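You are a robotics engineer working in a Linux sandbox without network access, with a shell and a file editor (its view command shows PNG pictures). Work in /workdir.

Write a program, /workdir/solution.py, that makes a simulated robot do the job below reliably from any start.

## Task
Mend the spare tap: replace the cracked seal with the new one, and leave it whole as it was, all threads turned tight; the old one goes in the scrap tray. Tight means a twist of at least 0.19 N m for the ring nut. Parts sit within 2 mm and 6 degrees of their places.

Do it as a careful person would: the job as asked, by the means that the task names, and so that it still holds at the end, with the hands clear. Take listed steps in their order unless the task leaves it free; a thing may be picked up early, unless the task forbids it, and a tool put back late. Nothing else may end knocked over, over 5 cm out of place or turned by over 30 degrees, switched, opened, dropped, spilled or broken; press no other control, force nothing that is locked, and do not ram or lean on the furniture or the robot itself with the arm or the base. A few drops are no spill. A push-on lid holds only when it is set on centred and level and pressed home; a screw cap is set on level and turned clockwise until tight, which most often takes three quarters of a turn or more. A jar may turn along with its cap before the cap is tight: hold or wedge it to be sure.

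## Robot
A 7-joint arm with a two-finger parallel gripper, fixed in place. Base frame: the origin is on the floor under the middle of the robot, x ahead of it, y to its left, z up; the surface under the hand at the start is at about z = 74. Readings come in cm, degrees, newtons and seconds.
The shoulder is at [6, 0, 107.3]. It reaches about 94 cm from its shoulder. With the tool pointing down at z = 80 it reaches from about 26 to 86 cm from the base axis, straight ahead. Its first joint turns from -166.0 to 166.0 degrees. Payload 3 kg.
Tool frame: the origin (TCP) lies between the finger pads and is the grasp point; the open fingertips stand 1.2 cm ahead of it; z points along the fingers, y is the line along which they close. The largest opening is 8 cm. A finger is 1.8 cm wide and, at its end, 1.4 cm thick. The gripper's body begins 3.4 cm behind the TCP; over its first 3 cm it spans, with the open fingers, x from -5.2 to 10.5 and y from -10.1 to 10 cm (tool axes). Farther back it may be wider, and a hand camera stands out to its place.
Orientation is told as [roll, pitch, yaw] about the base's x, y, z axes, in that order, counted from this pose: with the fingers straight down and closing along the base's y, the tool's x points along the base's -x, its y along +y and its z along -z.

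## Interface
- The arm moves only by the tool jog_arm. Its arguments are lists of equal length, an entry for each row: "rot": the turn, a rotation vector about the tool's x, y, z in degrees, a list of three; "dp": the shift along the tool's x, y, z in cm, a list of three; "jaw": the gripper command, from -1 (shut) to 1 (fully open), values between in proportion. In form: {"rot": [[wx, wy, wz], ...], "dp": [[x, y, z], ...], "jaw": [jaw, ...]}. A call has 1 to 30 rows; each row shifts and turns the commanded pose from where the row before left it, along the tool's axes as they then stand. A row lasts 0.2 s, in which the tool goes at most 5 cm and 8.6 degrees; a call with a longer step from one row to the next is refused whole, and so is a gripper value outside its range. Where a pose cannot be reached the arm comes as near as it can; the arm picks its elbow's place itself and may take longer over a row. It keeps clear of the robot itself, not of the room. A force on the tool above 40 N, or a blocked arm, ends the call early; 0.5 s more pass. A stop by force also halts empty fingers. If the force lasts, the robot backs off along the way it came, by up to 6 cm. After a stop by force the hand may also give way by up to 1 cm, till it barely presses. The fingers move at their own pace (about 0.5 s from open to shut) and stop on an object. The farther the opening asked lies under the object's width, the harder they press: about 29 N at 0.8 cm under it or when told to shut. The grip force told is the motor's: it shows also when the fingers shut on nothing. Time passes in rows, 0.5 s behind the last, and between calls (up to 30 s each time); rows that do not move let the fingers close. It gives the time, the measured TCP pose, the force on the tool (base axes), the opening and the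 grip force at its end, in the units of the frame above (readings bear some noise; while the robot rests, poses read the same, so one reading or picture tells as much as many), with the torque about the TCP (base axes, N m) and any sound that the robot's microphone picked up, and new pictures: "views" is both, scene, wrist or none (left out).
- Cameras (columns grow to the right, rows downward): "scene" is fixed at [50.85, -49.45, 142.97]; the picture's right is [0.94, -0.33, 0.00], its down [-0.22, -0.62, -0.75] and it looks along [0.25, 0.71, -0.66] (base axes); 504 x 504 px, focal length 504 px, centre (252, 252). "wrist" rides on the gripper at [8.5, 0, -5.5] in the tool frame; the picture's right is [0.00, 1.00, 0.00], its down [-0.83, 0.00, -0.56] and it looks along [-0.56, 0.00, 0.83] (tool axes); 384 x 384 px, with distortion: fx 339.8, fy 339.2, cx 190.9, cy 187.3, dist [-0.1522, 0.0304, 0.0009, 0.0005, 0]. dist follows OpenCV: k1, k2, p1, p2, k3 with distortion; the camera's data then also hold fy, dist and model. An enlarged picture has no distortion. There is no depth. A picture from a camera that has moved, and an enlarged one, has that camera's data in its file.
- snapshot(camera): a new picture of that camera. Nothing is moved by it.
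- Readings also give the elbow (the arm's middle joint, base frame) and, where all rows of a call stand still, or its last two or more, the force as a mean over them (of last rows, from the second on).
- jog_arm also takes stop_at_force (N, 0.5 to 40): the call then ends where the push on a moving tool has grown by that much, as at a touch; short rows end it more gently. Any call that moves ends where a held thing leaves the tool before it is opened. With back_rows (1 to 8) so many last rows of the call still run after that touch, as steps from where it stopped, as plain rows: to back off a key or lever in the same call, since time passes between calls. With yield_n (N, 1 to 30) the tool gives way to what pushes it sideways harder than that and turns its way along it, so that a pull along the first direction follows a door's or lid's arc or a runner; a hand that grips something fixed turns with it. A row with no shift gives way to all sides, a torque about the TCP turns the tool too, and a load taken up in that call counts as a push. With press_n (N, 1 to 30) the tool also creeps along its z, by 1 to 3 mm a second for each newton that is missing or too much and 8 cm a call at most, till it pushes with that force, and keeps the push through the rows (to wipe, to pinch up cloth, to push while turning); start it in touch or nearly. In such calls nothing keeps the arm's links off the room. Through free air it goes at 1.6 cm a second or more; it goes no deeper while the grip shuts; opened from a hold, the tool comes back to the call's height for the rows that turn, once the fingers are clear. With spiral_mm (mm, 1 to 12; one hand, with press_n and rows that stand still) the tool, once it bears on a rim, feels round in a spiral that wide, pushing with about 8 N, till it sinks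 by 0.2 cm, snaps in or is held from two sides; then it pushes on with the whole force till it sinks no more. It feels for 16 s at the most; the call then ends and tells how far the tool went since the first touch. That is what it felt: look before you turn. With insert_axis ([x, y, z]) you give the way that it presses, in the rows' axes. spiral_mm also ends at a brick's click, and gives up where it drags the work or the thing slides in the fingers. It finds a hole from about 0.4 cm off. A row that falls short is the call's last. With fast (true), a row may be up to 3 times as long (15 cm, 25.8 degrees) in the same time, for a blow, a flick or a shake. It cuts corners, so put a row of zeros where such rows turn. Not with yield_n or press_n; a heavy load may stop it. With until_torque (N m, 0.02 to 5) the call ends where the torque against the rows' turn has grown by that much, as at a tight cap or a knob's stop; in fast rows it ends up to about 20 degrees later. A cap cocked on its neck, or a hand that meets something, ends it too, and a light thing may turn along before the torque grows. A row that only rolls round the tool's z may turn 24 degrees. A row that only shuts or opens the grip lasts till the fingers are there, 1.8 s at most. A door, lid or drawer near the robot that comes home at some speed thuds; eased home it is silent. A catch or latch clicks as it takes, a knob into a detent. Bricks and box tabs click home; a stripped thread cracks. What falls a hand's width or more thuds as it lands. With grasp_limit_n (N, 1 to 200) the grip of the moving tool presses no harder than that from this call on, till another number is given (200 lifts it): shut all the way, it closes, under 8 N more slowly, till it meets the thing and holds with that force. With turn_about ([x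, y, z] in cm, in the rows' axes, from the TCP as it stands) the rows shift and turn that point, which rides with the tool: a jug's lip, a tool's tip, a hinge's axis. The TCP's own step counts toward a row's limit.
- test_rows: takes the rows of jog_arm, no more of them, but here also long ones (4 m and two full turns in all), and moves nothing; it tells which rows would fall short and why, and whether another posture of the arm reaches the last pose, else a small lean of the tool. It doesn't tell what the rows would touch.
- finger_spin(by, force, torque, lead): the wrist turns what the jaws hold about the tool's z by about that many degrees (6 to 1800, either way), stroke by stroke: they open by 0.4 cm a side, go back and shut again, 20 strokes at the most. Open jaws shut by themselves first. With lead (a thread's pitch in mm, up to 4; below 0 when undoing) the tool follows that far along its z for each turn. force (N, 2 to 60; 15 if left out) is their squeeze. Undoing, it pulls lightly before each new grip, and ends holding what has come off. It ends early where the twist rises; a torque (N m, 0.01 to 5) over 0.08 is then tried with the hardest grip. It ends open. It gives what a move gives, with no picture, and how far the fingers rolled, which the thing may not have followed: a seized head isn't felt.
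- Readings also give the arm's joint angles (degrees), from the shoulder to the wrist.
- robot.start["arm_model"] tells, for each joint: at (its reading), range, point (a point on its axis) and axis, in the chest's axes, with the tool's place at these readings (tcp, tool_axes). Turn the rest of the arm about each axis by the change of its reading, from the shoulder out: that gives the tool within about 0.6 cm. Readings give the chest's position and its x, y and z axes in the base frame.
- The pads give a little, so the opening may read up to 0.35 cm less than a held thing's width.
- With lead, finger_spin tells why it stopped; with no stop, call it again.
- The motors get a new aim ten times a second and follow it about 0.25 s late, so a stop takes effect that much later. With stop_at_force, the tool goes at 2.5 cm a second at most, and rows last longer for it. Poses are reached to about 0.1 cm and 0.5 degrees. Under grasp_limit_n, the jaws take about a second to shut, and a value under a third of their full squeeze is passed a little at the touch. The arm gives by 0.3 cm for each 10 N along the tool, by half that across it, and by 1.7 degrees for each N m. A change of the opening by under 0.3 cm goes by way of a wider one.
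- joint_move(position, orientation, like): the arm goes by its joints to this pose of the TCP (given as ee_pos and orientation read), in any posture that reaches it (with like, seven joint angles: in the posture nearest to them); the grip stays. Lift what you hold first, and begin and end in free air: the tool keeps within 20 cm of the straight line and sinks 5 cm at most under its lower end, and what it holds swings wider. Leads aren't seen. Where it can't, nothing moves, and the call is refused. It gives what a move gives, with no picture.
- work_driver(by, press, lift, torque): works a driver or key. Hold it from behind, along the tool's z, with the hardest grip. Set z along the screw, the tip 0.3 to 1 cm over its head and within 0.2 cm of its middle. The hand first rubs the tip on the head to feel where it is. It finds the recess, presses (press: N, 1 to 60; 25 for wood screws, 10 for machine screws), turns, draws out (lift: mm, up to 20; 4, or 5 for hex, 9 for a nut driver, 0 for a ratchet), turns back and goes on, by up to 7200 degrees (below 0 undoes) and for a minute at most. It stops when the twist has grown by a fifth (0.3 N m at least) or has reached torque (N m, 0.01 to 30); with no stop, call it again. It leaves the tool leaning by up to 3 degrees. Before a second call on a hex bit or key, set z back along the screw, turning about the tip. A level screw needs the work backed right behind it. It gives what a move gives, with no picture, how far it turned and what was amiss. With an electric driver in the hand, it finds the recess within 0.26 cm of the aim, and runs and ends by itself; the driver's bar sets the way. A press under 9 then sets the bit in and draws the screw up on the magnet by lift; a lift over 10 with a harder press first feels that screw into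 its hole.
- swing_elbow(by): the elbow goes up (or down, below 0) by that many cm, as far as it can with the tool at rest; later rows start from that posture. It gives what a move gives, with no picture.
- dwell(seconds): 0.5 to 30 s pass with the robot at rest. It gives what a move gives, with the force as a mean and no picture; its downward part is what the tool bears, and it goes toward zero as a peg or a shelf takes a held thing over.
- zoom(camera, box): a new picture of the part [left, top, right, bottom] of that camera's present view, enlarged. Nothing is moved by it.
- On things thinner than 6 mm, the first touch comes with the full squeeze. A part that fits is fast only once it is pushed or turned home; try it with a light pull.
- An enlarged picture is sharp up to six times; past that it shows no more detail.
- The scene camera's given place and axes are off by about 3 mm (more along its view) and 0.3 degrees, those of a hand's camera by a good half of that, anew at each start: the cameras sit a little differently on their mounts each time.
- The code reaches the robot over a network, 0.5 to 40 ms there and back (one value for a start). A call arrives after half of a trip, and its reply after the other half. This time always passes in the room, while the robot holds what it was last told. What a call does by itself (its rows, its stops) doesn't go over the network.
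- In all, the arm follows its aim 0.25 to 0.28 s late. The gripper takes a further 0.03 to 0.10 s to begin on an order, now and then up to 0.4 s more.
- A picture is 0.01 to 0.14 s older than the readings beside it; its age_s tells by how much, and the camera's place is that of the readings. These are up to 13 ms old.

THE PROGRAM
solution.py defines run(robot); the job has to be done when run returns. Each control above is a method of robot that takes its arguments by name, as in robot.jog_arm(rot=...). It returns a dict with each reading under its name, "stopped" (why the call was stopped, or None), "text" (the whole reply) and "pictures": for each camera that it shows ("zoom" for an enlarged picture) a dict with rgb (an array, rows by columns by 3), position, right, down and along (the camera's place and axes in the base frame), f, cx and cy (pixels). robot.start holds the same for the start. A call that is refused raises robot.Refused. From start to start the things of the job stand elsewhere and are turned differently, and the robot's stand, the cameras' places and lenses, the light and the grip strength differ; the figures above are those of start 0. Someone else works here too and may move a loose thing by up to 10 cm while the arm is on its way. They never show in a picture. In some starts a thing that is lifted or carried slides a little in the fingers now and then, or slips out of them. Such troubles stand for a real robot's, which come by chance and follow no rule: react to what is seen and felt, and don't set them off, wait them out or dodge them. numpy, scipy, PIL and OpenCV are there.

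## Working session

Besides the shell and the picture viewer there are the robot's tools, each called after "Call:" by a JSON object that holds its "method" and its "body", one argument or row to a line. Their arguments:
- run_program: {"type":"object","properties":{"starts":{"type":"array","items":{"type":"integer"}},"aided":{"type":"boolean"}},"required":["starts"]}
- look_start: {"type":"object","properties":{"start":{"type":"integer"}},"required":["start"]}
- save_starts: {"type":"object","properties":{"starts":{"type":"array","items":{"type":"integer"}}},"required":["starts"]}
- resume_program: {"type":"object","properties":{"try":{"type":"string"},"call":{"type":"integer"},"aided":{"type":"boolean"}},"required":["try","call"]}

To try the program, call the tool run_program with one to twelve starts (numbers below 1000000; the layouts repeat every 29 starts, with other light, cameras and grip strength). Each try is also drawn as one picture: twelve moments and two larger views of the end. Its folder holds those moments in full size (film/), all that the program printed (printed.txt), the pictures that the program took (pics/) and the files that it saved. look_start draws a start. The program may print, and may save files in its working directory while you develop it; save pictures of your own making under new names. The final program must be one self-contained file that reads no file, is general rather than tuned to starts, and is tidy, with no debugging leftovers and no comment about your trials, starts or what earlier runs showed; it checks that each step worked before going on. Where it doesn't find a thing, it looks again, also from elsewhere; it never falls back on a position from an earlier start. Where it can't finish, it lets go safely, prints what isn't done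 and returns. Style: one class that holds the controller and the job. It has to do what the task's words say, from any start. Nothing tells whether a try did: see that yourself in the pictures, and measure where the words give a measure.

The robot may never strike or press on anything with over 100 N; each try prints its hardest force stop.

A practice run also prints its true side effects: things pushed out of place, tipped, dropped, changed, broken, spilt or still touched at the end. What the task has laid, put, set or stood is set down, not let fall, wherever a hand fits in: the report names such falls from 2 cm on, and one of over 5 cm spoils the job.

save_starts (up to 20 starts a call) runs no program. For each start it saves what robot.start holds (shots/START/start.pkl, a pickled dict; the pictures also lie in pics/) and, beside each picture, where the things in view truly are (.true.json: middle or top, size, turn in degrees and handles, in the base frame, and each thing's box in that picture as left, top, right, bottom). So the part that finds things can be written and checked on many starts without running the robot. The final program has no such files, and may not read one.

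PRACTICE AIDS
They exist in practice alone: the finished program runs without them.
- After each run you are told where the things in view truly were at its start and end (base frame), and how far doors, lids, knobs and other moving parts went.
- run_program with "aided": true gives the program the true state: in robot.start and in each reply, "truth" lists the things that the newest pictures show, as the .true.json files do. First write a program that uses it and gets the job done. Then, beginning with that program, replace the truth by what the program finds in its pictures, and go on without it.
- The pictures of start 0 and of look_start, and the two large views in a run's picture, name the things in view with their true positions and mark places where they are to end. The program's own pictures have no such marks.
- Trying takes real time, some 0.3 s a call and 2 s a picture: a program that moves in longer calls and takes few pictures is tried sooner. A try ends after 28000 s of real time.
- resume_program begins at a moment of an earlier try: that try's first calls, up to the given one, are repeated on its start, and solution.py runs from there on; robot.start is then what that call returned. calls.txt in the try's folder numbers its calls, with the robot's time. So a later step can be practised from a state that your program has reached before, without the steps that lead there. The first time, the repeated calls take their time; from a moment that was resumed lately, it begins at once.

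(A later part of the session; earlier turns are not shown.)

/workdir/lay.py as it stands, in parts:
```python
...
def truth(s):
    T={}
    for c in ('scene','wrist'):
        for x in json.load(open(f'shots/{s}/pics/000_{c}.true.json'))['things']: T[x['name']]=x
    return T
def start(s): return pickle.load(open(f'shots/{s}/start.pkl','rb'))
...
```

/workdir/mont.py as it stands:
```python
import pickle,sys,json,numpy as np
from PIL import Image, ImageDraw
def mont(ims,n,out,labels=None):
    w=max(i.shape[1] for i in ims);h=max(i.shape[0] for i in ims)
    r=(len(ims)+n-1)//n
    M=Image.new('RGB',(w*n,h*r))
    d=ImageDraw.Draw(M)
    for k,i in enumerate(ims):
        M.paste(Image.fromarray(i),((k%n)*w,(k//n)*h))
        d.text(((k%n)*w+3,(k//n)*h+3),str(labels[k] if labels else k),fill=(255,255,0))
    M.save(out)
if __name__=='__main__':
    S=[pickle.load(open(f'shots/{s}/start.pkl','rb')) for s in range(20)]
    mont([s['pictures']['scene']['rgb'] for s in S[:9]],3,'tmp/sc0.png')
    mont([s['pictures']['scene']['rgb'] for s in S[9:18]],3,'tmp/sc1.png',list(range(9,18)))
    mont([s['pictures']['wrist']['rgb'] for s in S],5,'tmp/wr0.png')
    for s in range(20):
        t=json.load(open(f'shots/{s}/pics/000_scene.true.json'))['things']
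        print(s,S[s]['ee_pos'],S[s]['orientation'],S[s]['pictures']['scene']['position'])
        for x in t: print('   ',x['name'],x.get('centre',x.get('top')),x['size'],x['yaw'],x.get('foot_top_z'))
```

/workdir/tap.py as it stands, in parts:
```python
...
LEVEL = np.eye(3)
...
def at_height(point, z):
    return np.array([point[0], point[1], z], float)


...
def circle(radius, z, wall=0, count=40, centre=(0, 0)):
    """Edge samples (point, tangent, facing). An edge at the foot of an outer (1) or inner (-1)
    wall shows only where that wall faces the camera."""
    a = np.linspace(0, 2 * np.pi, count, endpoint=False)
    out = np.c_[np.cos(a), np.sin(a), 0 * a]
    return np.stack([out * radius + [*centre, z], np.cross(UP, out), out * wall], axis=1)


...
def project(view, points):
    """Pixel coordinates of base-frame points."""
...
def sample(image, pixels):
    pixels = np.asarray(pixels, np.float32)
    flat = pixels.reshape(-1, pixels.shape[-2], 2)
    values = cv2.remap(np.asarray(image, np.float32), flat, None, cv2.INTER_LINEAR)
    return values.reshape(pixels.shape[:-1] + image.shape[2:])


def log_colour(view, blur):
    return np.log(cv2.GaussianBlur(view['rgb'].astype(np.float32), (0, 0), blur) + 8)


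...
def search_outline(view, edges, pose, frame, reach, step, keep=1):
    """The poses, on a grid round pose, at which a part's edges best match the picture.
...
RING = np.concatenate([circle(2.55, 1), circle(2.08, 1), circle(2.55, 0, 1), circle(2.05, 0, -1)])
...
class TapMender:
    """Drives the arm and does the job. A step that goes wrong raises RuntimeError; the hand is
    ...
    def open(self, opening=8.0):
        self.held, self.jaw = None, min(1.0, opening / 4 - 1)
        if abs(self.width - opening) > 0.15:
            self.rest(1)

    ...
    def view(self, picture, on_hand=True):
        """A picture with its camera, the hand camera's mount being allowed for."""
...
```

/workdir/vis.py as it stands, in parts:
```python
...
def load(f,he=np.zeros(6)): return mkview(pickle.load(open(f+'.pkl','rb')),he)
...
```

```bash
cd /workdir && sed -n 470,930p src/e_class.py
```

```text
        """The pose of the lever, if its dots are seen, standing at the height of origin."""
        top = origin + 2.8 * UP
        pixels = find_dots(view, np.linalg.norm(top - view['origin']))
        if pixels is None:
            return None
        red, blue = (on_plane(view, pixel, top[2]) for pixel in pixels)
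        if abs(np.linalg.norm(red - blue) - DOT_GAP) > 0.2:
            return None
        return at_height((red + blue) / 2, origin[2]), turn('z', azimuth_of(blue - red) - 90)

    @staticmethod
    def right_colour(name, view, pose):
        rim = circle(*PARTS[name]['face'])[:, 0] @ pose[1].T + pose[0]
        r, g, b = sample(log_colour(view, 0.7), project(view, rim)).T
        low, high = PARTS[name]['warmth']
        return np.mean((r - b > low) & (r - b < high) & (g - (r + b) / 2 < (0.6 if name == 'nut' else 0.06))) > 0.35

    def recognise(self, name, view, pose, reach=1.5, rise=0.0):
        """The pose of an upright part within reach sideways, and rise up or down, of pose; or None."""
        if name == 'lever':
            found = self.lever_from_dots(view, pose[0])
            return found and fit_outline([view], np.r_[DOTS, HANDLE], found, LEVEL, (0.1, 0.1, 0, 0, 0, 2))[0]
        edges = PARTS[name]['edges']
        found = search_outline(view, edges, pose, LEVEL, (reach, reach, rise, 0, 0, 0), (0.1, 0.1, 0.1, 0, 0, 0))[0]
        found, share = fit_outline([view], edges, found, LEVEL, (0.1, 0.1, 0.1 * (rise > 0), 0, 0, 0))
        if share < (0.3 if rise and 'seal' in name else 0.45) or not self.right_colour(name, view, found):
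            return None
        return found

    def floor_under(self, point):
        """The height of what a loose part lies on at that place."""
        for name, half, height in (('body', (6, 8), PLATE_TOP), ('tray', (6.5, 5.5), 0.4)):
            origin, axes = self.poses[name]
            if np.all(abs((point - origin) @ axes)[:2] < half):
                return self.table + height
        return self.table

    def search(self, name, views, centre, reach):
        """The rough pose of a loose part within reach of centre in some wide views, or None."""
        part = PARTS[name]
        for view in views:
            start = at_height(centre, self.table), LEVEL
            step = 0.25 if reach < 25 else 0.4
            for pose in search_outline(view, part['edges'][::2], start, LEVEL, (reach, reach, 0, 0, 0, 0), (step, step, 0, 0, 0, 0), 6):
                if self.right_colour(name, view, pose):
                    return pose
        return None

    def hunt(self, name):
        """Looks for a part that is not where it was, from ever higher and other sides."""
        last = self.poses[name][0]
        tap = self.poses['body'][0]
        for centre, distance, swing in ((last, 34, 20), (last, 45, 70), (tap, 48, -30), (self.poses['tray'][0], 48, 20)):
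            centre = at_height(centre, self.table)
            self.look_from(centre, distance, swing)
            start, reach = (centre, LEVEL), 0.5 * distance
            wide = self.photo()
            for pose in search_outline(wide, PARTS[name]['edges'][::2], start, LEVEL,
                                       (reach, reach, 0, 0, 0, 0), (reach / 70, reach / 70, 0, 0, 0, 0), 6):
                others = [self.poses[other][0] for other in PARTS if other != name and other in self.poses]
                if self.right_colour(name, wide, pose) and min(np.linalg.norm(pose[0] - o) for o in others) > 2:
                    pose = at_height(pose[0], self.floor_under(pose[0])), self.poses[name][1]
                    found = self.recognise(name, self.close_up(pose[0] + UP, 5), pose)
                    if found:
                        self.poses[name] = found
                        if name == 'spout':
                            self.aim_pipe(wide, 180)
                        return
        raise RuntimeError(f'the {name} is not to be seen')

    def aim_pipe(self, view, reach):
        """Measures which way the spout points, within reach degrees of what was thought."""
        pose = search_outline(view, PIPE, self.poses['spout'], LEVEL, (0, 0, 0, 0, 0, reach), (0.1, 0, 0, 0, 0, 1))[0]
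        self.poses['spout'] = fit_outline([view], PIPE, pose, LEVEL, (0, 0, 0, 0, 0, 1))[0]

    def confirm(self, name):
        """Whether a loose part is seen near where it should be; its pose is then brought up to date."""
        view = self.close_up(self.poses[name][0] + BOXES[name][0][3] * UP, 5)
        found = self.recognise(name, view, self.poses[name])
        if found:
            self.poses[name] = found
            if name == 'spout':
                self.aim_pipe(view, 25)
        return bool(found)

    def seen_on_tap(self, name):
        """Whether a part is the topmost on the tap; its pose is then brought up to date."""
        azimuth = {'lever': azimuth_of(self.poses['body'][1][:, 0]) + 180,
                   'nut': self.bearing(self.poses['body'][0]) + 45}.get(name)
        view = self.inspect_tap(azimuth)
        origin, axes = self.seat(name)
        if 'seal' in name:
            view = self.close_up(origin + UP, 4.5)
        found = self.recognise(name, view, (origin + 0.6 * UP * (name != 'lever'), axes), 0.1, 0.9)
        if found:
            self.poses[name] = found
        return bool(found)

    # ---- handling

    def grasp(self, name, p, R, without):
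        """Comes straight down on a part and shuts the fingers on it."""
        self.open(8 if self.on_tap(name) and 'seal' in name else self.opening(name))
        gap = 1.5 if self.clearance(p, R, self.width, without) > 2 else 9
        self.move(p + min(self.p[2] - p[2], gap + BOXES[name][0][3]) * UP, R)
        self.settle(at_height(p, self.p[2]), R)
        if self.feel(p, R, 8) and self.p[2] > p[2] + 0.2:
            raise RuntimeError(f'the hand met something on its way down to the {name}')
        self.settle(p, R)
        self.squeeze(PARTS[name]['squeeze'])
        self.take_hold(name)

    def take_hold(self, name):
        if abs(self.width - PARTS[name]['width']) > 0.35:
            raise RuntimeError(f'the fingers shut to {self.width:.1f} cm instead of on the {name}')
        origin, axes = self.poses[name]
        if name != 'lever':
            axes = turn('z', azimuth_of(self.R[:, 1]) - 90)
        self.held, self.in_hand = name, (self.R.T @ (origin - self.p) * (1, 0, 1), self.R.T @ axes)

    def measure_hold(self, resting=False):
        """Sees how the held part sits in the fingers; a resting one is known to be level and at its height."""
        name, pose = self.held, self.held_pose()
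        edges = np.r_[DOTS, HANDLE] if name == 'lever' else PARTS[name]['edges']
        view = self.photo() if name in ('lever', 'spout') else self.close_up(pose[0] + UP, 3.6)
        frame = turn('z', azimuth_of(self.R[:, 1]) - 90)
        reach = (0.8, 0.1, 0, 0, 0, 0) if resting else (0.8, 0, 1.0, 0, 15, 0)
        found = search_outline(view, edges, pose, frame, reach, (0.1, 0.1, 0.1, 0, 3, 0))[0]
        spread = (0.2, 0.1, 0, 0, 0, 0) if resting else (0.1, 0.05, 0.3, 0.5, 2, 0)
        found, share = fit_outline([view], edges, found, frame, spread)
        if share < 0.35:
            raise RuntimeError(f'the {name} is not seen as it should sit in the fingers')
        self.in_hand = self.R.T @ (found[0] - self.p), self.R.T @ found[1]

    def pick_up(self, name):
        """Takes a loose part from wherever it lies now."""
        for _ in range(4):
            p, R = self.table_grip(name)
            self.open(self.opening(name))
            self.travel(p + 8 * UP, R)
            before = self.poses[name][0]
            if not self.confirm(name):
                self.hunt(name)
                continue
            if name in ('lever', 'spout') or np.linalg.norm(self.poses[name][0] - before) > 1:
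                p, near = self.table_grip(name)
                if angle_between(near, R) > 25:
                    continue
                R = near
            else:
                p = p + self.poses[name][0] - before
            self.grasp(name, p, R, (name,))
            self.measure_hold(resting=True)
            return
        raise RuntimeError(f'the {name} was not found again')

    def lift_off(self):
        """Draws the held part straight up until it is clear of the stem."""
        lift = self.table + STEM_TOP + 1 - self.held_pose()[0][2]
        if lift > 0 and self.feel(self.p + lift * UP, self.R, 9):
            raise RuntimeError(f'the {self.held} sticks on the tap')

    def release(self, opening):
        """Opens the fingers and draws the hand up."""
        name, self.poses[self.held] = self.held, self.held_pose()
        self.open(opening)
        self.rest(1)
        self.move(self.p + 2.5 * UP, self.R, 1.5)
        self.move(self.p + 5.5 * UP, self.R, rest=2)
        return name

    def park(self):
        """Sets the held part down on a free place of the table."""
        for _ in range(3):
            spot, axes = self.parking_place()
            p, R = self.tool_for((spot, axes))
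            self.travel(p + 6 * UP, R)
            self.measure_hold()
            p, R = self.tool_for((spot, axes))
            if not self.feel(p + 0.8 * UP, R, 5) and self.feel(p - 0.8 * UP, R, 4, 0.15):
                break
            self.strange = fill_hull(self.strange, spot + circle(6, 0)[:, 0], 11)
        else:
            raise RuntimeError(f'no free place was found for the {self.held}')
        name = self.release(self.opening(self.held))
        self.poses[name] = at_height(self.poses[name][0], self.table), axes
        if not self.confirm(name):
            self.hunt(name)

    def lower_onto_tap(self, axes, depth):
        """Threads the held part over the shaft until its underside is depth over the table, or
        rests on something that near to it. Where it catches, it is tried a little to the side."""
        part = PARTS[self.held]

        def tool_at(height, aside=(0, 0)):
            return self.tool_for((self.poses['body'][0] + axes @ (*aside, height), axes))

        self.travel(*tool_at(STEM_TOP + 2))
        self.measure_hold()
        self.settle(*tool_at(STEM_TOP + 1))
        if part['entry'] < STEM_TOP and self.feel(*tool_at(part['entry'] + 0.6), 6, 0.4):
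            raise RuntimeError(f'the {self.held} met the top of the tap')
        for aside in NUDGES:
            self.settle(*tool_at(part['entry'] + 0.4, aside))
            if not self.feel(*tool_at(max(depth, part['entry'] - 2), aside), 5, 0.15) and depth < part['entry'] - 2:
                self.settle(*tool_at(part['entry'] - 2, aside))
                self.feel(*tool_at(depth, aside), 7, 0.4)
            if self.held_pose()[0][2] < self.table + depth + 0.3:
                return
            self.move(*tool_at(part['entry'] + 0.6, aside), 1.0)
            self.measure_hold()
        raise RuntimeError(f'the {self.held} does not go down on the tap')

    def press_home(self, force):
        """Sets the held part, which is just over its seat, firmly down on it."""
        seat = self.seat(self.held)[0][2]
        for _ in range(2):
            self.feel(self.p - (self.held_pose()[0][2] - seat + 0.5) * UP, self.R, force, 0.12)
            if self.held_pose()[0][2] < seat + 0.2:
                return
        raise RuntimeError(f'the {self.held} stands proud of its seat')

    # ---- the nut

    def twist(self, angle, lead=PITCH, step=24, **options):
        """Rolls the tool, clockwise from above if angle is positive, following a thread."""
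        count = max(1, int(np.ceil(abs(angle) / step)))
        return self.jog([(0, 0, angle / count)] * count, [(0, 0, lead * angle / count / 360)] * count, **options)

    def roll_of_hand(self):
        """The hand's turn from the arm's bearing, counted through the wrist's own range."""
        return wrap(azimuth_of(self.R[:, 1]) - 90 - self.bearing(self.p) - sum(STROKE) / 2) + sum(STROKE) / 2

    def regrip_nut(self, roll, force):
        """Opens, rolls the hand to a new turn and takes the nut again."""
        self.open(5.9)
        self.twist(self.roll_of_hand() - roll, lead=0)
        nut = self.poses['nut'][0]
        self.settle(at_height(nut, max(nut[2], self.seat('nut')[0][2]) + PARTS['nut']['grasp'][2]), hand(self.bearing(nut) + roll))
        self.squeeze(force)
        if abs(self.width - PARTS['nut']['width']) > 0.35:
            raise RuntimeError(f'the fingers shut to {self.width:.1f} cm instead of on the nut')

    def turn_nut(self, angle, **options):
        """Turns the gripped nut and keeps count of its height. Returns whether it went all the way."""
        before = self.roll_of_hand()
        done = self.twist(angle, **options)
        origin, axes = self.poses['nut']
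        self.poses['nut'] = origin + (self.roll_of_hand() - before) / 360 * PITCH * UP, axes
        return done

    def nut_is_free(self):
        """Gives the nut a light pull."""
        p, R = self.p, self.R
        self.squeeze(25)
        self.rest()
        before = self.reply['mean force'][2]
        self.move(p + 0.3 * UP, R, 0.2, rest=3)
        if abs(self.reply['mean force'][2] - before) < 3:
            self.poses['nut'] = self.poses['nut'][0] + self.p - p, self.poses['nut'][1]
            return True
        self.move(p, R)
        return False

    def unscrew_nut(self):
        self.held = None
        for stroke in range(16):
            self.regrip_nut(STROKE[0], 200 if stroke < 2 else 15)
            if not self.turn_nut(STROKE[0] - STROKE[1]):
                raise RuntimeError(f"the hand was stopped while undoing the nut ({self.reply['stopped']})")
            if self.poses['nut'][0][2] > self.seat('nut')[0][2] + 0.85 and self.nut_is_free():
                self.take_hold('nut')
                return
        raise RuntimeError('the nut does not come off its thread')

    def screw_on_nut(self):
        """Runs the nut down its thread and turns it tight."""
        for stroke in range(16):
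            if not self.turn_nut(self.roll_of_hand() - STROKE[0], until_torque=0.12) and self.tighten_nut():
                return
            self.regrip_nut(STROKE[1], 15)
        raise RuntimeError('the nut does not come tight')

    def tighten_nut(self):
        """Turns on with the hardest grip. Returns whether the nut bore well over the twist asked for."""
        self.regrip_nut(STROKE[1] - 60, 200)
        self.rest()
        slack, borne = self.reply['torque'][2], 0
        for _ in range(14):
            self.turn_nut(6, lead=0, step=3)
            twist = self.reply['torque'][2] - slack
            borne += twist > 1.25 * TIGHT
            if twist > 2.2 * TIGHT or borne >= 5:
                return True
        return False

    # ---- the steps of the job

    def take_off(self, name):
        """Takes the topmost part off the tap and lays it on the table."""
        if not self.on_tap(name) or not self.seen_on_tap(name):
            self.pick_up(name)
        else:
            origin, axes = self.poses[name]
            if name == 'spout':
                p, R = self.table_grip(name)
                self.travel(p + 13 * UP, R)
            else:
                R = hand(azimuth_of(self.R[:, 1]) - 90)
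                p = at_height(self.poses['body'][0] + 0.1 * axes[:, 0] if name == 'lever' else origin, origin[2]) + PARTS[name]['grasp']
            self.grasp(name, p, R, ('body',))
            if name == 'nut':
                self.unscrew_nut()
            self.lift_off()
        self.park()

    def scrap_old_seal(self):
        name = 'old seal'
        if self.on_tap(name) and self.seen_on_tap(name):
            self.poses[name] = self.seat(name)
            p, R = self.shaft_grip()
            self.open()
            self.travel(p + 16 * UP, R)
            self.grasp(name, p, R, ('body',))
            self.lift_off()
        else:
            self.pick_up(name)
        for _ in range(3):
            p, R = self.tray_grip()
            self.travel(p + 17 * UP, R)
            if self.follow_tray() < 1.5:
                break
        self.measure_hold()
        R = self.R
        p = self.poses['tray'][0] + 2.4 * UP - R @ (self.in_hand[0] + self.in_hand[1][:, 2] / 2)
        self.move(p + 5 * UP, R)
        if self.feel(p + 0.6 * UP, R, 5) or not self.feel(p - 1.8 * UP, R, 2.5, 0.15):
            raise RuntimeError('the floor of the tray was not felt where it should be')
        self.release(6.3)
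        self.poses[name] = at_height(self.poses[name][0], self.table + 0.4), LEVEL
        if not self.confirm(name):
            self.hunt(name)
        if not self.in_tray(name):
            raise RuntimeError('the old seal does not lie in the tray')

    def in_tray(self, name):
        origin, axes = self.poses['tray']
        return np.all(abs((self.poses[name][0] - origin) @ axes) < (4.5, 3.5, 1.5))

    def follow_tray(self):
        """Finds the tray from where the hand is, or else from higher up. Returns how far it has moved."""
        old = self.poses['tray']
        for distance in (0, 45, 55):
            if distance:
                self.rise(self.table + distance - 12)
            view = self.photo()
            for reach, spin in ((1.6, 12), (12, 45)):
                pose = search_outline(view, TRAY[::2], old, LEVEL, (reach, reach, 0, 0, 0, spin), (0.4, 0.4, 0, 0, 0, 4))[0]
                pose, share = fit_outline([view], TRAY, pose, LEVEL, (0.3, 0.3, 0, 0, 0, 2))
                r, g, b = sample(log_colour(view, 1), project(view, rectangle(10, 8, 1, 10)[:, 0] @ pose[1].T + pose[0])).T
                if share > 0.35 and np.mean(r - g > 0.5) > 0.55:
                    self.poses['tray'] = pose
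                    return np.linalg.norm(pose[0] - old[0])
        raise RuntimeError('the scrap tray is not to be seen')

    def fit_new_seal(self):
        """The seal can be picked off the table only with a steep hand and seated only with a level
        one, so the hand swings round it, lightly held, once the shaft keeps it upright."""
        name = 'new seal'
        if not self.on_tap(name):
            self.inspect_tap()
            self.pick_up(name)
            level = self.shaft_grip()[1]
            azimuth = azimuth_of(level[:, 2])
            self.lower_onto_tap(turn('z', azimuth + 180), 9.6)
            centre = self.held_pose()[0] + UP / 2
            pivot = self.R.T @ (centre - self.p)
            self.squeeze(4)
            for tilt in (55, 66, 78, 70):
                R = side_hand(azimuth, tilt)
                self.move(centre - R @ pivot, R, spin=4)
            self.squeeze(8)
            self.in_hand = pivot - R.T @ UP / 2, R.T @ turn('z', azimuth + 180)
            self.settle(centre - R @ pivot, R)
            self.feel(*self.tool_for((self.seat(name)[0] + 0.6 * UP, turn('z', azimuth + 180))), 6, 0.3)
            self.press_home(3)
            self.release(8)
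        self.check_seated(name)

    def put_on(self, name):
        """Takes a part from the table and sets it in its seat."""
        if not self.on_tap(name):
            self.pick_up(name)
            body = self.poses['body']
            if name in ('lever', 'spout'):
                axes = body[1]
            else:
                axes = turn('z', self.bearing(body[0]) + 135) if name == 'nut' else turn('z', azimuth_of(self.R[:, 1]) - 90)
            if name == 'nut':
                self.lower_onto_tap(axes, 12.3)
                self.poses[name], self.held = self.held_pose(), None
                self.squeeze(15)
                self.screw_on_nut()
                self.take_hold(name)
            else:
                self.lower_onto_tap(axes, PARTS[name]['seat'] + 0.3)
                self.press_home(7)
            self.release(self.opening(name))
        self.check_seated(name)

    def check_seated(self, name):
        if not self.seen_on_tap(name):
            raise RuntimeError(f'the {name} is not seen on the tap')
        if abs(self.poses[name][0][2] - self.seat(name)[0][2]) > 0.4:
            raise RuntimeError(f'the {name} is not down in its seat')

    def clear_hand(self):
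        """Lays down whatever is held and lifts the open hand out of the work."""
        try:
            if self.held:
                if np.linalg.norm((self.held_pose()[0] - self.poses['body'][0])[:2]) < 2:
                    self.lift_off()
                self.park()
        except RuntimeError as trouble:
            print(f'While emptying the hand: {trouble}')
            if self.held:
                self.poses[self.held], self.held = self.held_pose(), None
                self.feel(at_height(self.p, self.table + 1.3), self.R, 4, 0.3)
        self.open(min(8.0, self.width + 2.5))
        self.line(at_height(self.p, max(self.p[2], self.table + 24)), self.R, 2.0)

    def work(self):
        steps = [('find the tap', self.find_tap), ('look the table over', self.plan_room)]
        steps += [(f'take off the {name}', partial(self.take_off, name)) for name in ('lever', 'cover', 'nut', 'spout')]
        steps += [('put the old seal in the tray', self.scrap_old_seal), ('fit the new seal', self.fit_new_seal)]
        steps += [(f'put back the {name}', partial(self.put_on, name)) for name in ('spout', 'nut', 'cover', 'lever')]
        for index, (words, step) in enumerate(steps):
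            for _ in range(ATTEMPTS):
                try:
                    step()
                    break
                except (RuntimeError, self.robot.Refused) as trouble:
                    print(f'Trying to {words}: {trouble}')
                    self.clear_hand()
            else:
                print('Not done: ' + '; '.join(words for words, _ in steps[index:]))
                return
        self.clear_hand()
        print('The tap is whole again with its new seal, and the old seal lies in the tray.')


def run(robot):
    TapMender(robot).work()
```

```bash
cd /workdir && cat src/dev.py t14.py vis.py lay.py
```

```text
# ================= dev instrumentation (never part of the final file)
import pickle as _pk, time as _tm
from PIL import Image as _Im
np.set_printoptions(precision=2, suppress=True, linewidth=200)
_S = dict(n=0, me=None, log=open('log.txt', 'w'), depth=0)
def L(*a):
    me = _S['me']
    print('%6.1f' % (me.reply['time_s'] if me else 0), ' ' * _S['depth'], *a, file=_S['log'], flush=True)
_fit = fit_outline
def fit_outline(views, edges, pose, frame, spread):
    out, share = _fit(views, edges, pose, frame, spread)
    v = views[0]; _S['k'] = _S.get('k', 0) + 1
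    im = cv2.resize(v['rgb'], None, fx=1.5, fy=1.5, interpolation=cv2.INTER_CUBIC); px, n, sh = outline_pixels(v, edges, out)
    for u in px[sh]: cv2.circle(im, tuple(((u + .5) * 1.5 - .5).round().astype(int).tolist()), 1, (255, 255, 0), -1)
    _Im.fromarray(im).save('o%03d.jpg' % _S['k'], quality=88)
    L('fit o%03d v%s' % (_S['k'], v.get('id')), len(edges), out[0], 'az %.1f lean %.1f share %.2f' % (azimuth_of(out[1][:, 0]), lean_of(out[1]), share))
    return out, share
NAMES = {'lever': 'tap lever', 'cover': 'cover ring', 'nut': 'ring nut', 'spout': 'glide ring', 'old seal': 'cracked seal', 'new seal': 'new seal', 'body': 'tap body', 'tray': 'scrap'}
class Dev(TapMender):
    def __init__(s, robot):
        s.truth = {}; super().__init__(robot); _S['me'] = s
    def read(s, reply):
        new = reply is not getattr(s, 'reply', None)
        super().read(reply)
        t = reply.get('truth')
        if t is not None:
            for x in (t.get('things', t) if isinstance(t, dict) else t): s.truth[x['name']] = x
        if new and reply.get('stopped'): L('STOP', s.p, reply['contact_force'], reply['torque'], s.width, reply['stopped'][:70])
        if new and reply.get('sound'): L('SOUND', reply['sound'])
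    def hand_view(s, reply, kind):
        t = reply.get('truth')
        if t is not None:
            for x in (t.get('things', t) if isinstance(t, dict) else t): s.truth[x['name']] = x
        v = super().hand_view(reply, kind); _S['n'] += 1; v['id'] = _S['n']
        _pk.dump(dict(v, tcp=s.p, R=s.R, poses=dict(s.poses), held=s.held, in_hand=s.in_hand, table=s.table, truth=dict(s.truth), mount=s.mount), open('v%03d.pkl' % _S['n'], 'wb'))
        return v
    def tr(s, name):
        x = s.truth.get(NAMES[name])
        return '' if not x else 'TRUE %s yaw %s tilt %s %s' % (x.get('centre', x.get('top')), x['yaw'], x.get('tilt'), x.get('foot_top_z', ''))
def _wrap(name, after):
    f = getattr(TapMender, name)
    def g(s, *a, **k):
        t0 = _tm.process_time(); _S['depth'] += 1
        try: r = f(s, *a, **k)
        except Exception as e:
            L('!!', name, repr(e)[:120]); raise
        finally: _S['depth'] -= 1
        m = after(s, r, *a, **k)
        if m is not None: L(name, m, '[%.1fs]' % (_tm.process_time() - t0) if _tm.process_time() - t0 > 1.5 and name not in ('take_off', 'put_on') else '')
        return r
    setattr(Dev, name, g)
_P = lambda p: '%s az %.1f' % (p[0], azimuth_of(p[1][:, 0]))
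_H = lambda s: '%s pitch %.1f w %.2f' % (s.in_hand[0], np.degrees(np.arctan2(s.in_hand[1][0, 2], -s.in_hand[1][2, 2])), s.width)
_Q = lambda s: np.degrees(s.joints).round().astype(int).tolist()
def _map(s, r):
    h = s.heights(); im = np.stack([np.clip(h * 12, 0, 255), s.bare * 90, (h > 0) * 120], -1).astype(np.uint8)
    for p, R in s.kept_free: im[cells(hand_points(8) @ R.T + p)] = 255
    _Im.fromarray(im[::-1, ::-1]).save('map%03d.png' % _S['n'])
    return [(p.round(1).tolist(), round(wrap(azimuth_of(R[:, 2]) - s.bearing(p)))) for p, R in s.kept_free]
for _n, _a in dict(
    calibrate=lambda s, r: 'mount %s table %.2f n %d rms %.2f offset %s body %s %s' % (s.mount, s.table, (len(s.calibration.fun) - 7) // 4, np.std(s.calibration.fun), s.offset, _P(s.poses['body']), s.tr('body')),
    plan_room=_map, parking_place=lambda s, r: (_map(s, r) and None, _P(r), 'clear %.1f' % s.clearance(*s.tool_for(r)))[1:],
    inspect_tap=lambda s, r, *a: _P(s.poses['body']) + ' ' + s.tr('body'),
    confirm=lambda s, r, n: '%s %s %s %s' % (n, r, _P(s.poses[n]), s.tr(n)),
    hunt=lambda s, r, n: '%s %s %s' % (n, _P(s.poses[n]), s.tr(n)),
    seen_on_tap=lambda s, r, n: '%s %s %s dz %.2f %s' % (n, r, _P(s.poses[n]), s.poses[n][0][2] - s.seat(n)[0][2], s.tr(n)),
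    grasp=lambda s, r, n, p, R, w: '%s err %s F %s %s q %s clear %.1f' % (n, s.p - p, s.reply['contact_force'], _H(s), _Q(s), s.clearance(p, R, s.opening(n), w)),
    measure_hold=lambda s, r, **k: '%s %s %s -> %s %s' % (s.held, k, _H(s), s.held_pose()[0], s.tr(s.held)),
    lower_onto_tap=lambda s, r, *a: '%s F %s q %s' % (s.held_pose()[0], s.reply['contact_force'], _Q(s)),
    press_home=lambda s, r, *a: '%s F %s' % (s.held_pose()[0], s.reply['contact_force']),
    turn_nut=lambda s, r, a, **k: '%.0f z %.2f tcp %s F %s T %s q3 %d' % (a, s.poses['nut'][0][2], s.p, s.reply['contact_force'], s.reply['torque'][2], _Q(s)[2]),
    nut_is_free=lambda s, r: r, follow_tray=lambda s, r: '%.1f %s %s' % (r, _P(s.poses['tray']), s.tr('tray')),
    swing_over=lambda s, r, *a: None if r else 'FAILED', release=lambda s, r, *a: '%s %s' % (r, s.poses[r][0]),
    take_off=lambda s, r, n: n + ' =====', put_on=lambda s, r, n: n + ' =====', scrap_old_seal=lambda s, r: '=====', fit_new_seal=lambda s, r: '=====', clear_hand=lambda s, r: '',
).items(): _wrap(_n, _a)
def run(robot):
    Dev(robot).work()
# offline: calibration design + planner on 017 survey pictures
from tap import *
from lay import *
import pickle,time
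from PIL import Image
from mont import mont
np.set_printoptions(precision=3,suppress=True,linewidth=160)
class Rb: pass
ims=[]
for s in (0,2,7,8,15,25):
    rb=Rb();rb.start=start(s);m=TapMender(rb);T=truth(s);t0=time.time()
    V=[m.view(pickle.load(open(f'runs/017_start{s}/{n}.pkl','rb'))) for n in ('v2','v1','v0','v3','f0','f3')]
    tray,pl=m.spot(V[:4]);A=at_height(T['tap body']['centre'],74);t1=time.time()
    m.poses={'tray':tray,'body':(A,turn('z',T['tap body']['yaw']-90))};m.poses.update({n:m.seat(n) for n in ('old seal','spout','nut','cover','lever')});m.survey=V
    m.plan_room();t2=time.time()
    print(s,pl[0][0]-A,tray[0]-T['scrap']['top'],m.poses['new seal'][0]-T['new seal']['centre'],[(round(wrap(azimuth_of(R[:,2])-m.bearing(p))),round(float(m.clearance(p,R,7,w)),1)) for (p,R),w in zip(m.kept_free,[('body',),('tray',),('new seal',)])],'%.1f %.1f'%(t1-t0,t2-t1))
    b=m.bearing(A);o=[]
    for sw,ou,si,place in CALIBRATION_VIEWS:
        R=turn('z',b)@turn('xy',(si,-ou))@hand(sw);p=A+17.6*UP-R@place;o.append('%.1f/%.1f/%.0f'%(m.posture(p,R)[0],(hand_points(8)@R.T+p)[:,2].min(),m.clearance(p,R)))
    print('   ',o)
    o=[]
    for n in ('lever','cover','nut','spout'):
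        t0=time.time()
        p,R=m.table_grip(n) if n in('lever','spout') else (m.poses[n][0]+PARTS[n]['grasp'],hand(b+(165 if n=='nut' else 45)))
        m.p,m.R=p,R;m.joints=m.posture(p,R)[1];m.width=PARTS[n]['width'];m.take_hold(n);pose=m.parking_place();o.append('%.0f/%.1f/%.1fs'%(np.linalg.norm(pose[0]-A),m.clearance(*m.tool_for(pose)),time.time()-t0));m.poses[n]=pose;m.held=None
    print('   ',o)
    h=m.heights();im=np.stack([np.clip(h*12,0,255),m.bare*90,(h>0)*120],-1).astype(np.uint8)
    for p,R in m.kept_free: im[cells(hand_points(8)@R.T+p)]=255
    ims.append(cv2.resize(im[::-1,::-1][:290,:330].copy(),None,fx=2,fy=2,interpolation=cv2.INTER_NEAREST))
mont(ims,3,'tmp/a.png')
# dev helpers around the solution's vision code
import pickle,json,glob,os
from PIL import Image
from mont import mont
exec(''.join(open('/workdir/src/'+f).read() for f in ('a0.py','b_geom.py','c_vision.py')))
np.set_printoptions(precision=3,suppress=True,linewidth=160)
I3=np.eye(3)
def mkview(p,he=np.zeros(6)):
    ax=np.array([p['right'],p['down'],p['along']]).T;ax=Rotation.from_matrix(ax).as_matrix()
    return dict(rgb=p['rgb'],origin=np.array(p['position'])+ax@he[:3],axes=ax@Rotation.from_rotvec(he[3:],degrees=True).as_matrix(),focal=np.array([p['f'],p.get('fy',p['f'])]),centre=np.array([p['cx'],p['cy']]),dist=np.array(p.get('dist',np.zeros(5))),tcp=p.get('tcp'),R=p.get('R'))
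def load(f,he=np.zeros(6)): return mkview(pickle.load(open(f+'.pkl','rb')),he)
def overlay(view,edges,pose,k=2):
    im=cv2.resize(view['rgb'],None,fx=k,fy=k,interpolation=cv2.INTER_CUBIC);px,n,sh=outline_pixels(view,edges,pose)
    for u in px[sh]: cv2.circle(im,tuple(((u+.5)*k-.5).round().astype(int).tolist()),1,(255,255,0),-1)
    return im
def resid(view,edges,pose,w=0.15):
    scale=view['focal'][0]/np.linalg.norm(pose[0]-view['origin']);px,n,sh=outline_pixels(view,edges,pose);o=np.linspace(-w,w,61)*scale
    pr=edge_contrast(colour_gradient(view,1),px[:,None]+o[:,None]*n[:,None],n[:,None]);r=o[pr.argmax(1)]/scale;ok=sh&(pr.max(1)>.1)
    return (round(float(np.median(r[ok])),3),round(float(np.median(abs(r[ok]-np.median(r[ok])))),3),int(ok.sum())) if ok.any() else None
import json,pickle,numpy as np
def truth(s):
    T={}
    for c in ('scene','wrist'):
        for x in json.load(open(f'shots/{s}/pics/000_{c}.true.json'))['things']: T[x['name']]=x
    return T
def start(s): return pickle.load(open(f'shots/{s}/start.pkl','rb'))
if __name__=='__main__':
  for s in range(29):
    T=truth(s);t=T['tap body'];c=np.array(t['centre'][:2]);az=np.degrees(np.arctan2(c[1],c[0]))
    w=lambda a:(a+180)%360-180
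    f=lambda n:(np.round(np.array(T[n].get('centre',T[n].get('top'))[:2])-c).tolist(),T[n]['yaw']) if n in T else None
    print(s,c,'r%.0f az%.0f spout rel %.0f'%(np.hypot(*c),az,w(t['yaw']-90-az-180)),'seal',f('new seal')[0],'tray',f('scrap')[0],'leaf',f('leaflet'),T.get('leaflet',{}).get('size'),'soap',f('soap bottle'),start(s)['chest position'][2],t['foot_top_z'][0])
```

```bash
cd /workdir && cat > t15.py <<'E'
from tap import *
from lay import *
import pickle,time
from PIL import Image
from mont import mont
np.set_printoptions(precision=2,suppress=True,linewidth=160)
class Rb: pass
ims=[]
for s in (0,2,7,8,15,25):
    rb=Rb();rb.start=start(s);m=TapMender(rb);T=truth(s)
    V=[m.view(pickle.load(open(f'runs/017_start{s}/{n}.pkl','rb'))) for n in ('v2','v1','v0','v3')]
    c=np.array(T['new seal']['centre']);c[2]=74
    for v in V:
        px=project(v,c)
        if not (10<px[0]<374 and 10<px[1]<374): continue
        pose=search_outline(v,RING,(c,LEVEL),LEVEL,(1,1,0,0,0,0),(.1,.1,0,0,0,0))[0]
        rim=circle(2.3,1)[:,0]+pose[0]
        r,g,b=sample(log_colour(v,.7),project(v,rim)).T
        t0=time.time()
        A=at_height(T['tap body']['centre'],74)
        cand=search_outline(v,RING[::2],(A,LEVEL),LEVEL,(46,46,0,0,0,0),(.4,.4,0,0,0,0),6)
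        print(s,pose[0]-c,np.percentile(r-b,[20,50,80]),np.percentile(g-(r+b)/2,[20,50,80]),[round(float(np.linalg.norm(p[0]-c)),1) for p in cand],'%.1f'%(time.time()-t0))
    x,y=px.astype(int)
    ims.append(V[1]['rgb'])
mont(ims,3,'tmp/a.png')
E
python3 t15.py
```

```text
0 [ 0.  -0.1  0. ] [-1.09 -0.98 -0.92] [-0.03 -0.03 -0.02] [0.3, 66.6, 52.8, 46.7, 47.1, 44.5] 3.5
0 [ 0.  -0.3  0. ] [-0.93 -0.87 -0.8 ] [-0.04 -0.03 -0.02] [0.3, 44.8, 47.9, 47.8, 40.5, 36.9] 3.5
2 [-0.2 -0.2  0. ] [-0.91 -0.85 -0.79] [-0.07 -0.06 -0.06] [0.4, 56.7, 44.8, 50.1, 36.7, 42.0] 3.3
2 [-0.2 -0.2  0. ] [-0.87 -0.82 -0.74] [-0.07 -0.06 -0.05] [0.6, 43.0, 23.4, 46.3, 33.5, 59.1] 3.7
7 [ 0.1 -0.1  0. ] [-0.98 -0.87 -0.84] [-0.03 -0.03 -0.03] [0.3, 29.6, 52.0, 21.8, 42.7, 48.5] 3.2
7 [0.1 0.  0. ] [-0.93 -0.85 -0.83] [-0.04 -0.03 -0.03] [0.3, 29.6, 52.0, 42.3, 48.5, 22.6] 3.7
7 [0.2 0.1 0. ] [-0.92 -0.87 -0.83] [-0.03 -0.02 -0.01] [0.3, 32.1, 42.1, 32.3, 21.7, 29.8] 3.9
8 [-0.7  0.4  0. ] [-1.04 -0.9  -0.82] [-0.09 -0.08 -0.08] [1.0, 30.1, 23.3, 32.0, 28.4, 22.7] 3.7
8 [-0.3  0.3  0. ] [-0.88 -0.85 -0.8 ] [-0.09 -0.08 -0.07] [0.4, 34.4, 29.8, 56.0, 24.5, 55.1] 3.8
8 [-0.1  0.1  0. ] [-0.94 -0.88 -0.82] [-0.07 -0.06 -0.06] [0.2, 34.3, 23.8, 59.1, 56.6, 53.2] 3.7
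8 [-0.2  0.8  0. ] [-0.82 -0.73 -0.6 ] [-0.07 -0.05 -0.03] [0.6, 48.6, 67.9, 36.2, 46.1, 47.1] 3.5
15 [-0.3 -0.3  0. ] [-0.94 -0.86 -0.8 ] [-0.03 -0.02 -0.01] [0.6, 22.1, 50.0, 68.4, 32.4, 42.6] 3.4
15 [-0.3 -0.6  0. ] [-0.98 -0.92 -0.89] [-0.01 -0.01 -0.  ] [0.6, 19.3, 50.0, 38.2, 42.9, 20.3] 3.4
15 [-0.1  0.8  0. ] [-0.83 -0.74 -0.61] [-0.01 -0.    0.  ] [0.7, 43.0, 48.2, 44.6, 24.4, 24.1] 3.6
25 [ 0.  -0.1  0. ] [-0.95 -0.88 -0.81] [-0.06 -0.05 -0.04] [0.2, 45.7, 71.5, 55.1, 37.5, 48.9] 3.2
25 [ 0.1 -0.2  0. ] [-0.87 -0.82 -0.77] [-0.05 -0.04 -0.03] [0.2, 37.7, 45.7, 54.0, 49.1, 49.3] 3.5
```

View /workdir/tmp/a.png

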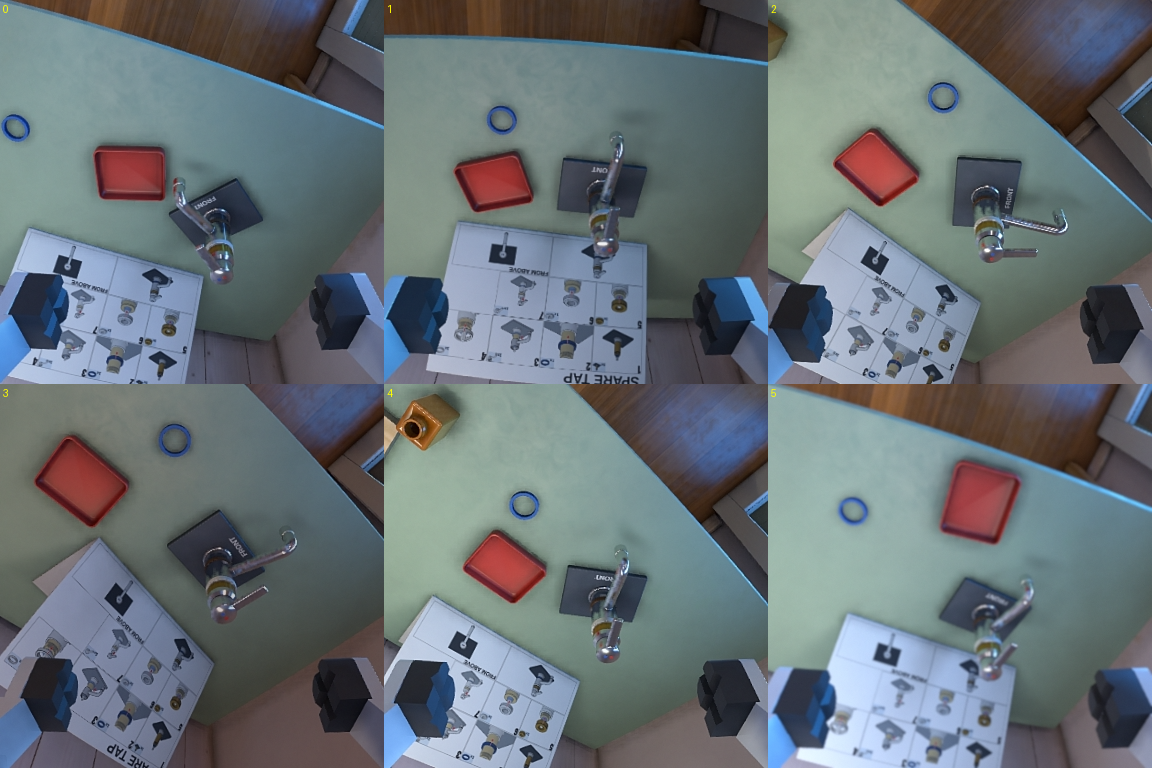

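```bash
cd /workdir && python3 t14.py 2>&1 | tail -30
```

```text
Traceback (most recent call last):
  File "/workdir/tap.py", line 516, in swing_over
    self.read(self.robot.joint_move(position=(top - self.offset).tolist(), orientation=orientation.tolist(),
              ^^^^^^^^^^^^^^^^^^^^^
AttributeError: 'Rb' object has no attribute 'joint_move'

During handling of the above exception, another exception occurred:

Traceback (most recent call last):
  File "/workdir/t14.py", line 15, in <module>
    m.plan_room();t2=time.time()
    ~~~~~~~~~~~^^
  File "/workdir/tap.py", line 793, in plan_room
    self.hunt('new seal')
    ~~~~~~~~~^^^^^^^^^^^^
  File "/workdir/tap.py", line 887, in hunt
    self.look_from(centre, distance, swing)
    ~~~~~~~~~~~~~~^^^^^^^^^^^^^^^^^^^^^^^^^
  File "/workdir/tap.py", line 577, in look_from
    self.travel(p, R)
    ~~~~~~~~~~~^^^^^^
  File "/workdir/tap.py", line 496, in travel
    if not (self.held is None or swing > 70 and self.held != 'spout') or not self.swing_over(p, R):
                                                                             ~~~~~~~~~~~~~~~^^^^^^
  File "/workdir/tap.py", line 518, in swing_over
    except self.robot.Refused:
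           ^^^^^^^^^^^^^^^^^^
AttributeError: 'Rb' object has no attribute 'Refused'
```

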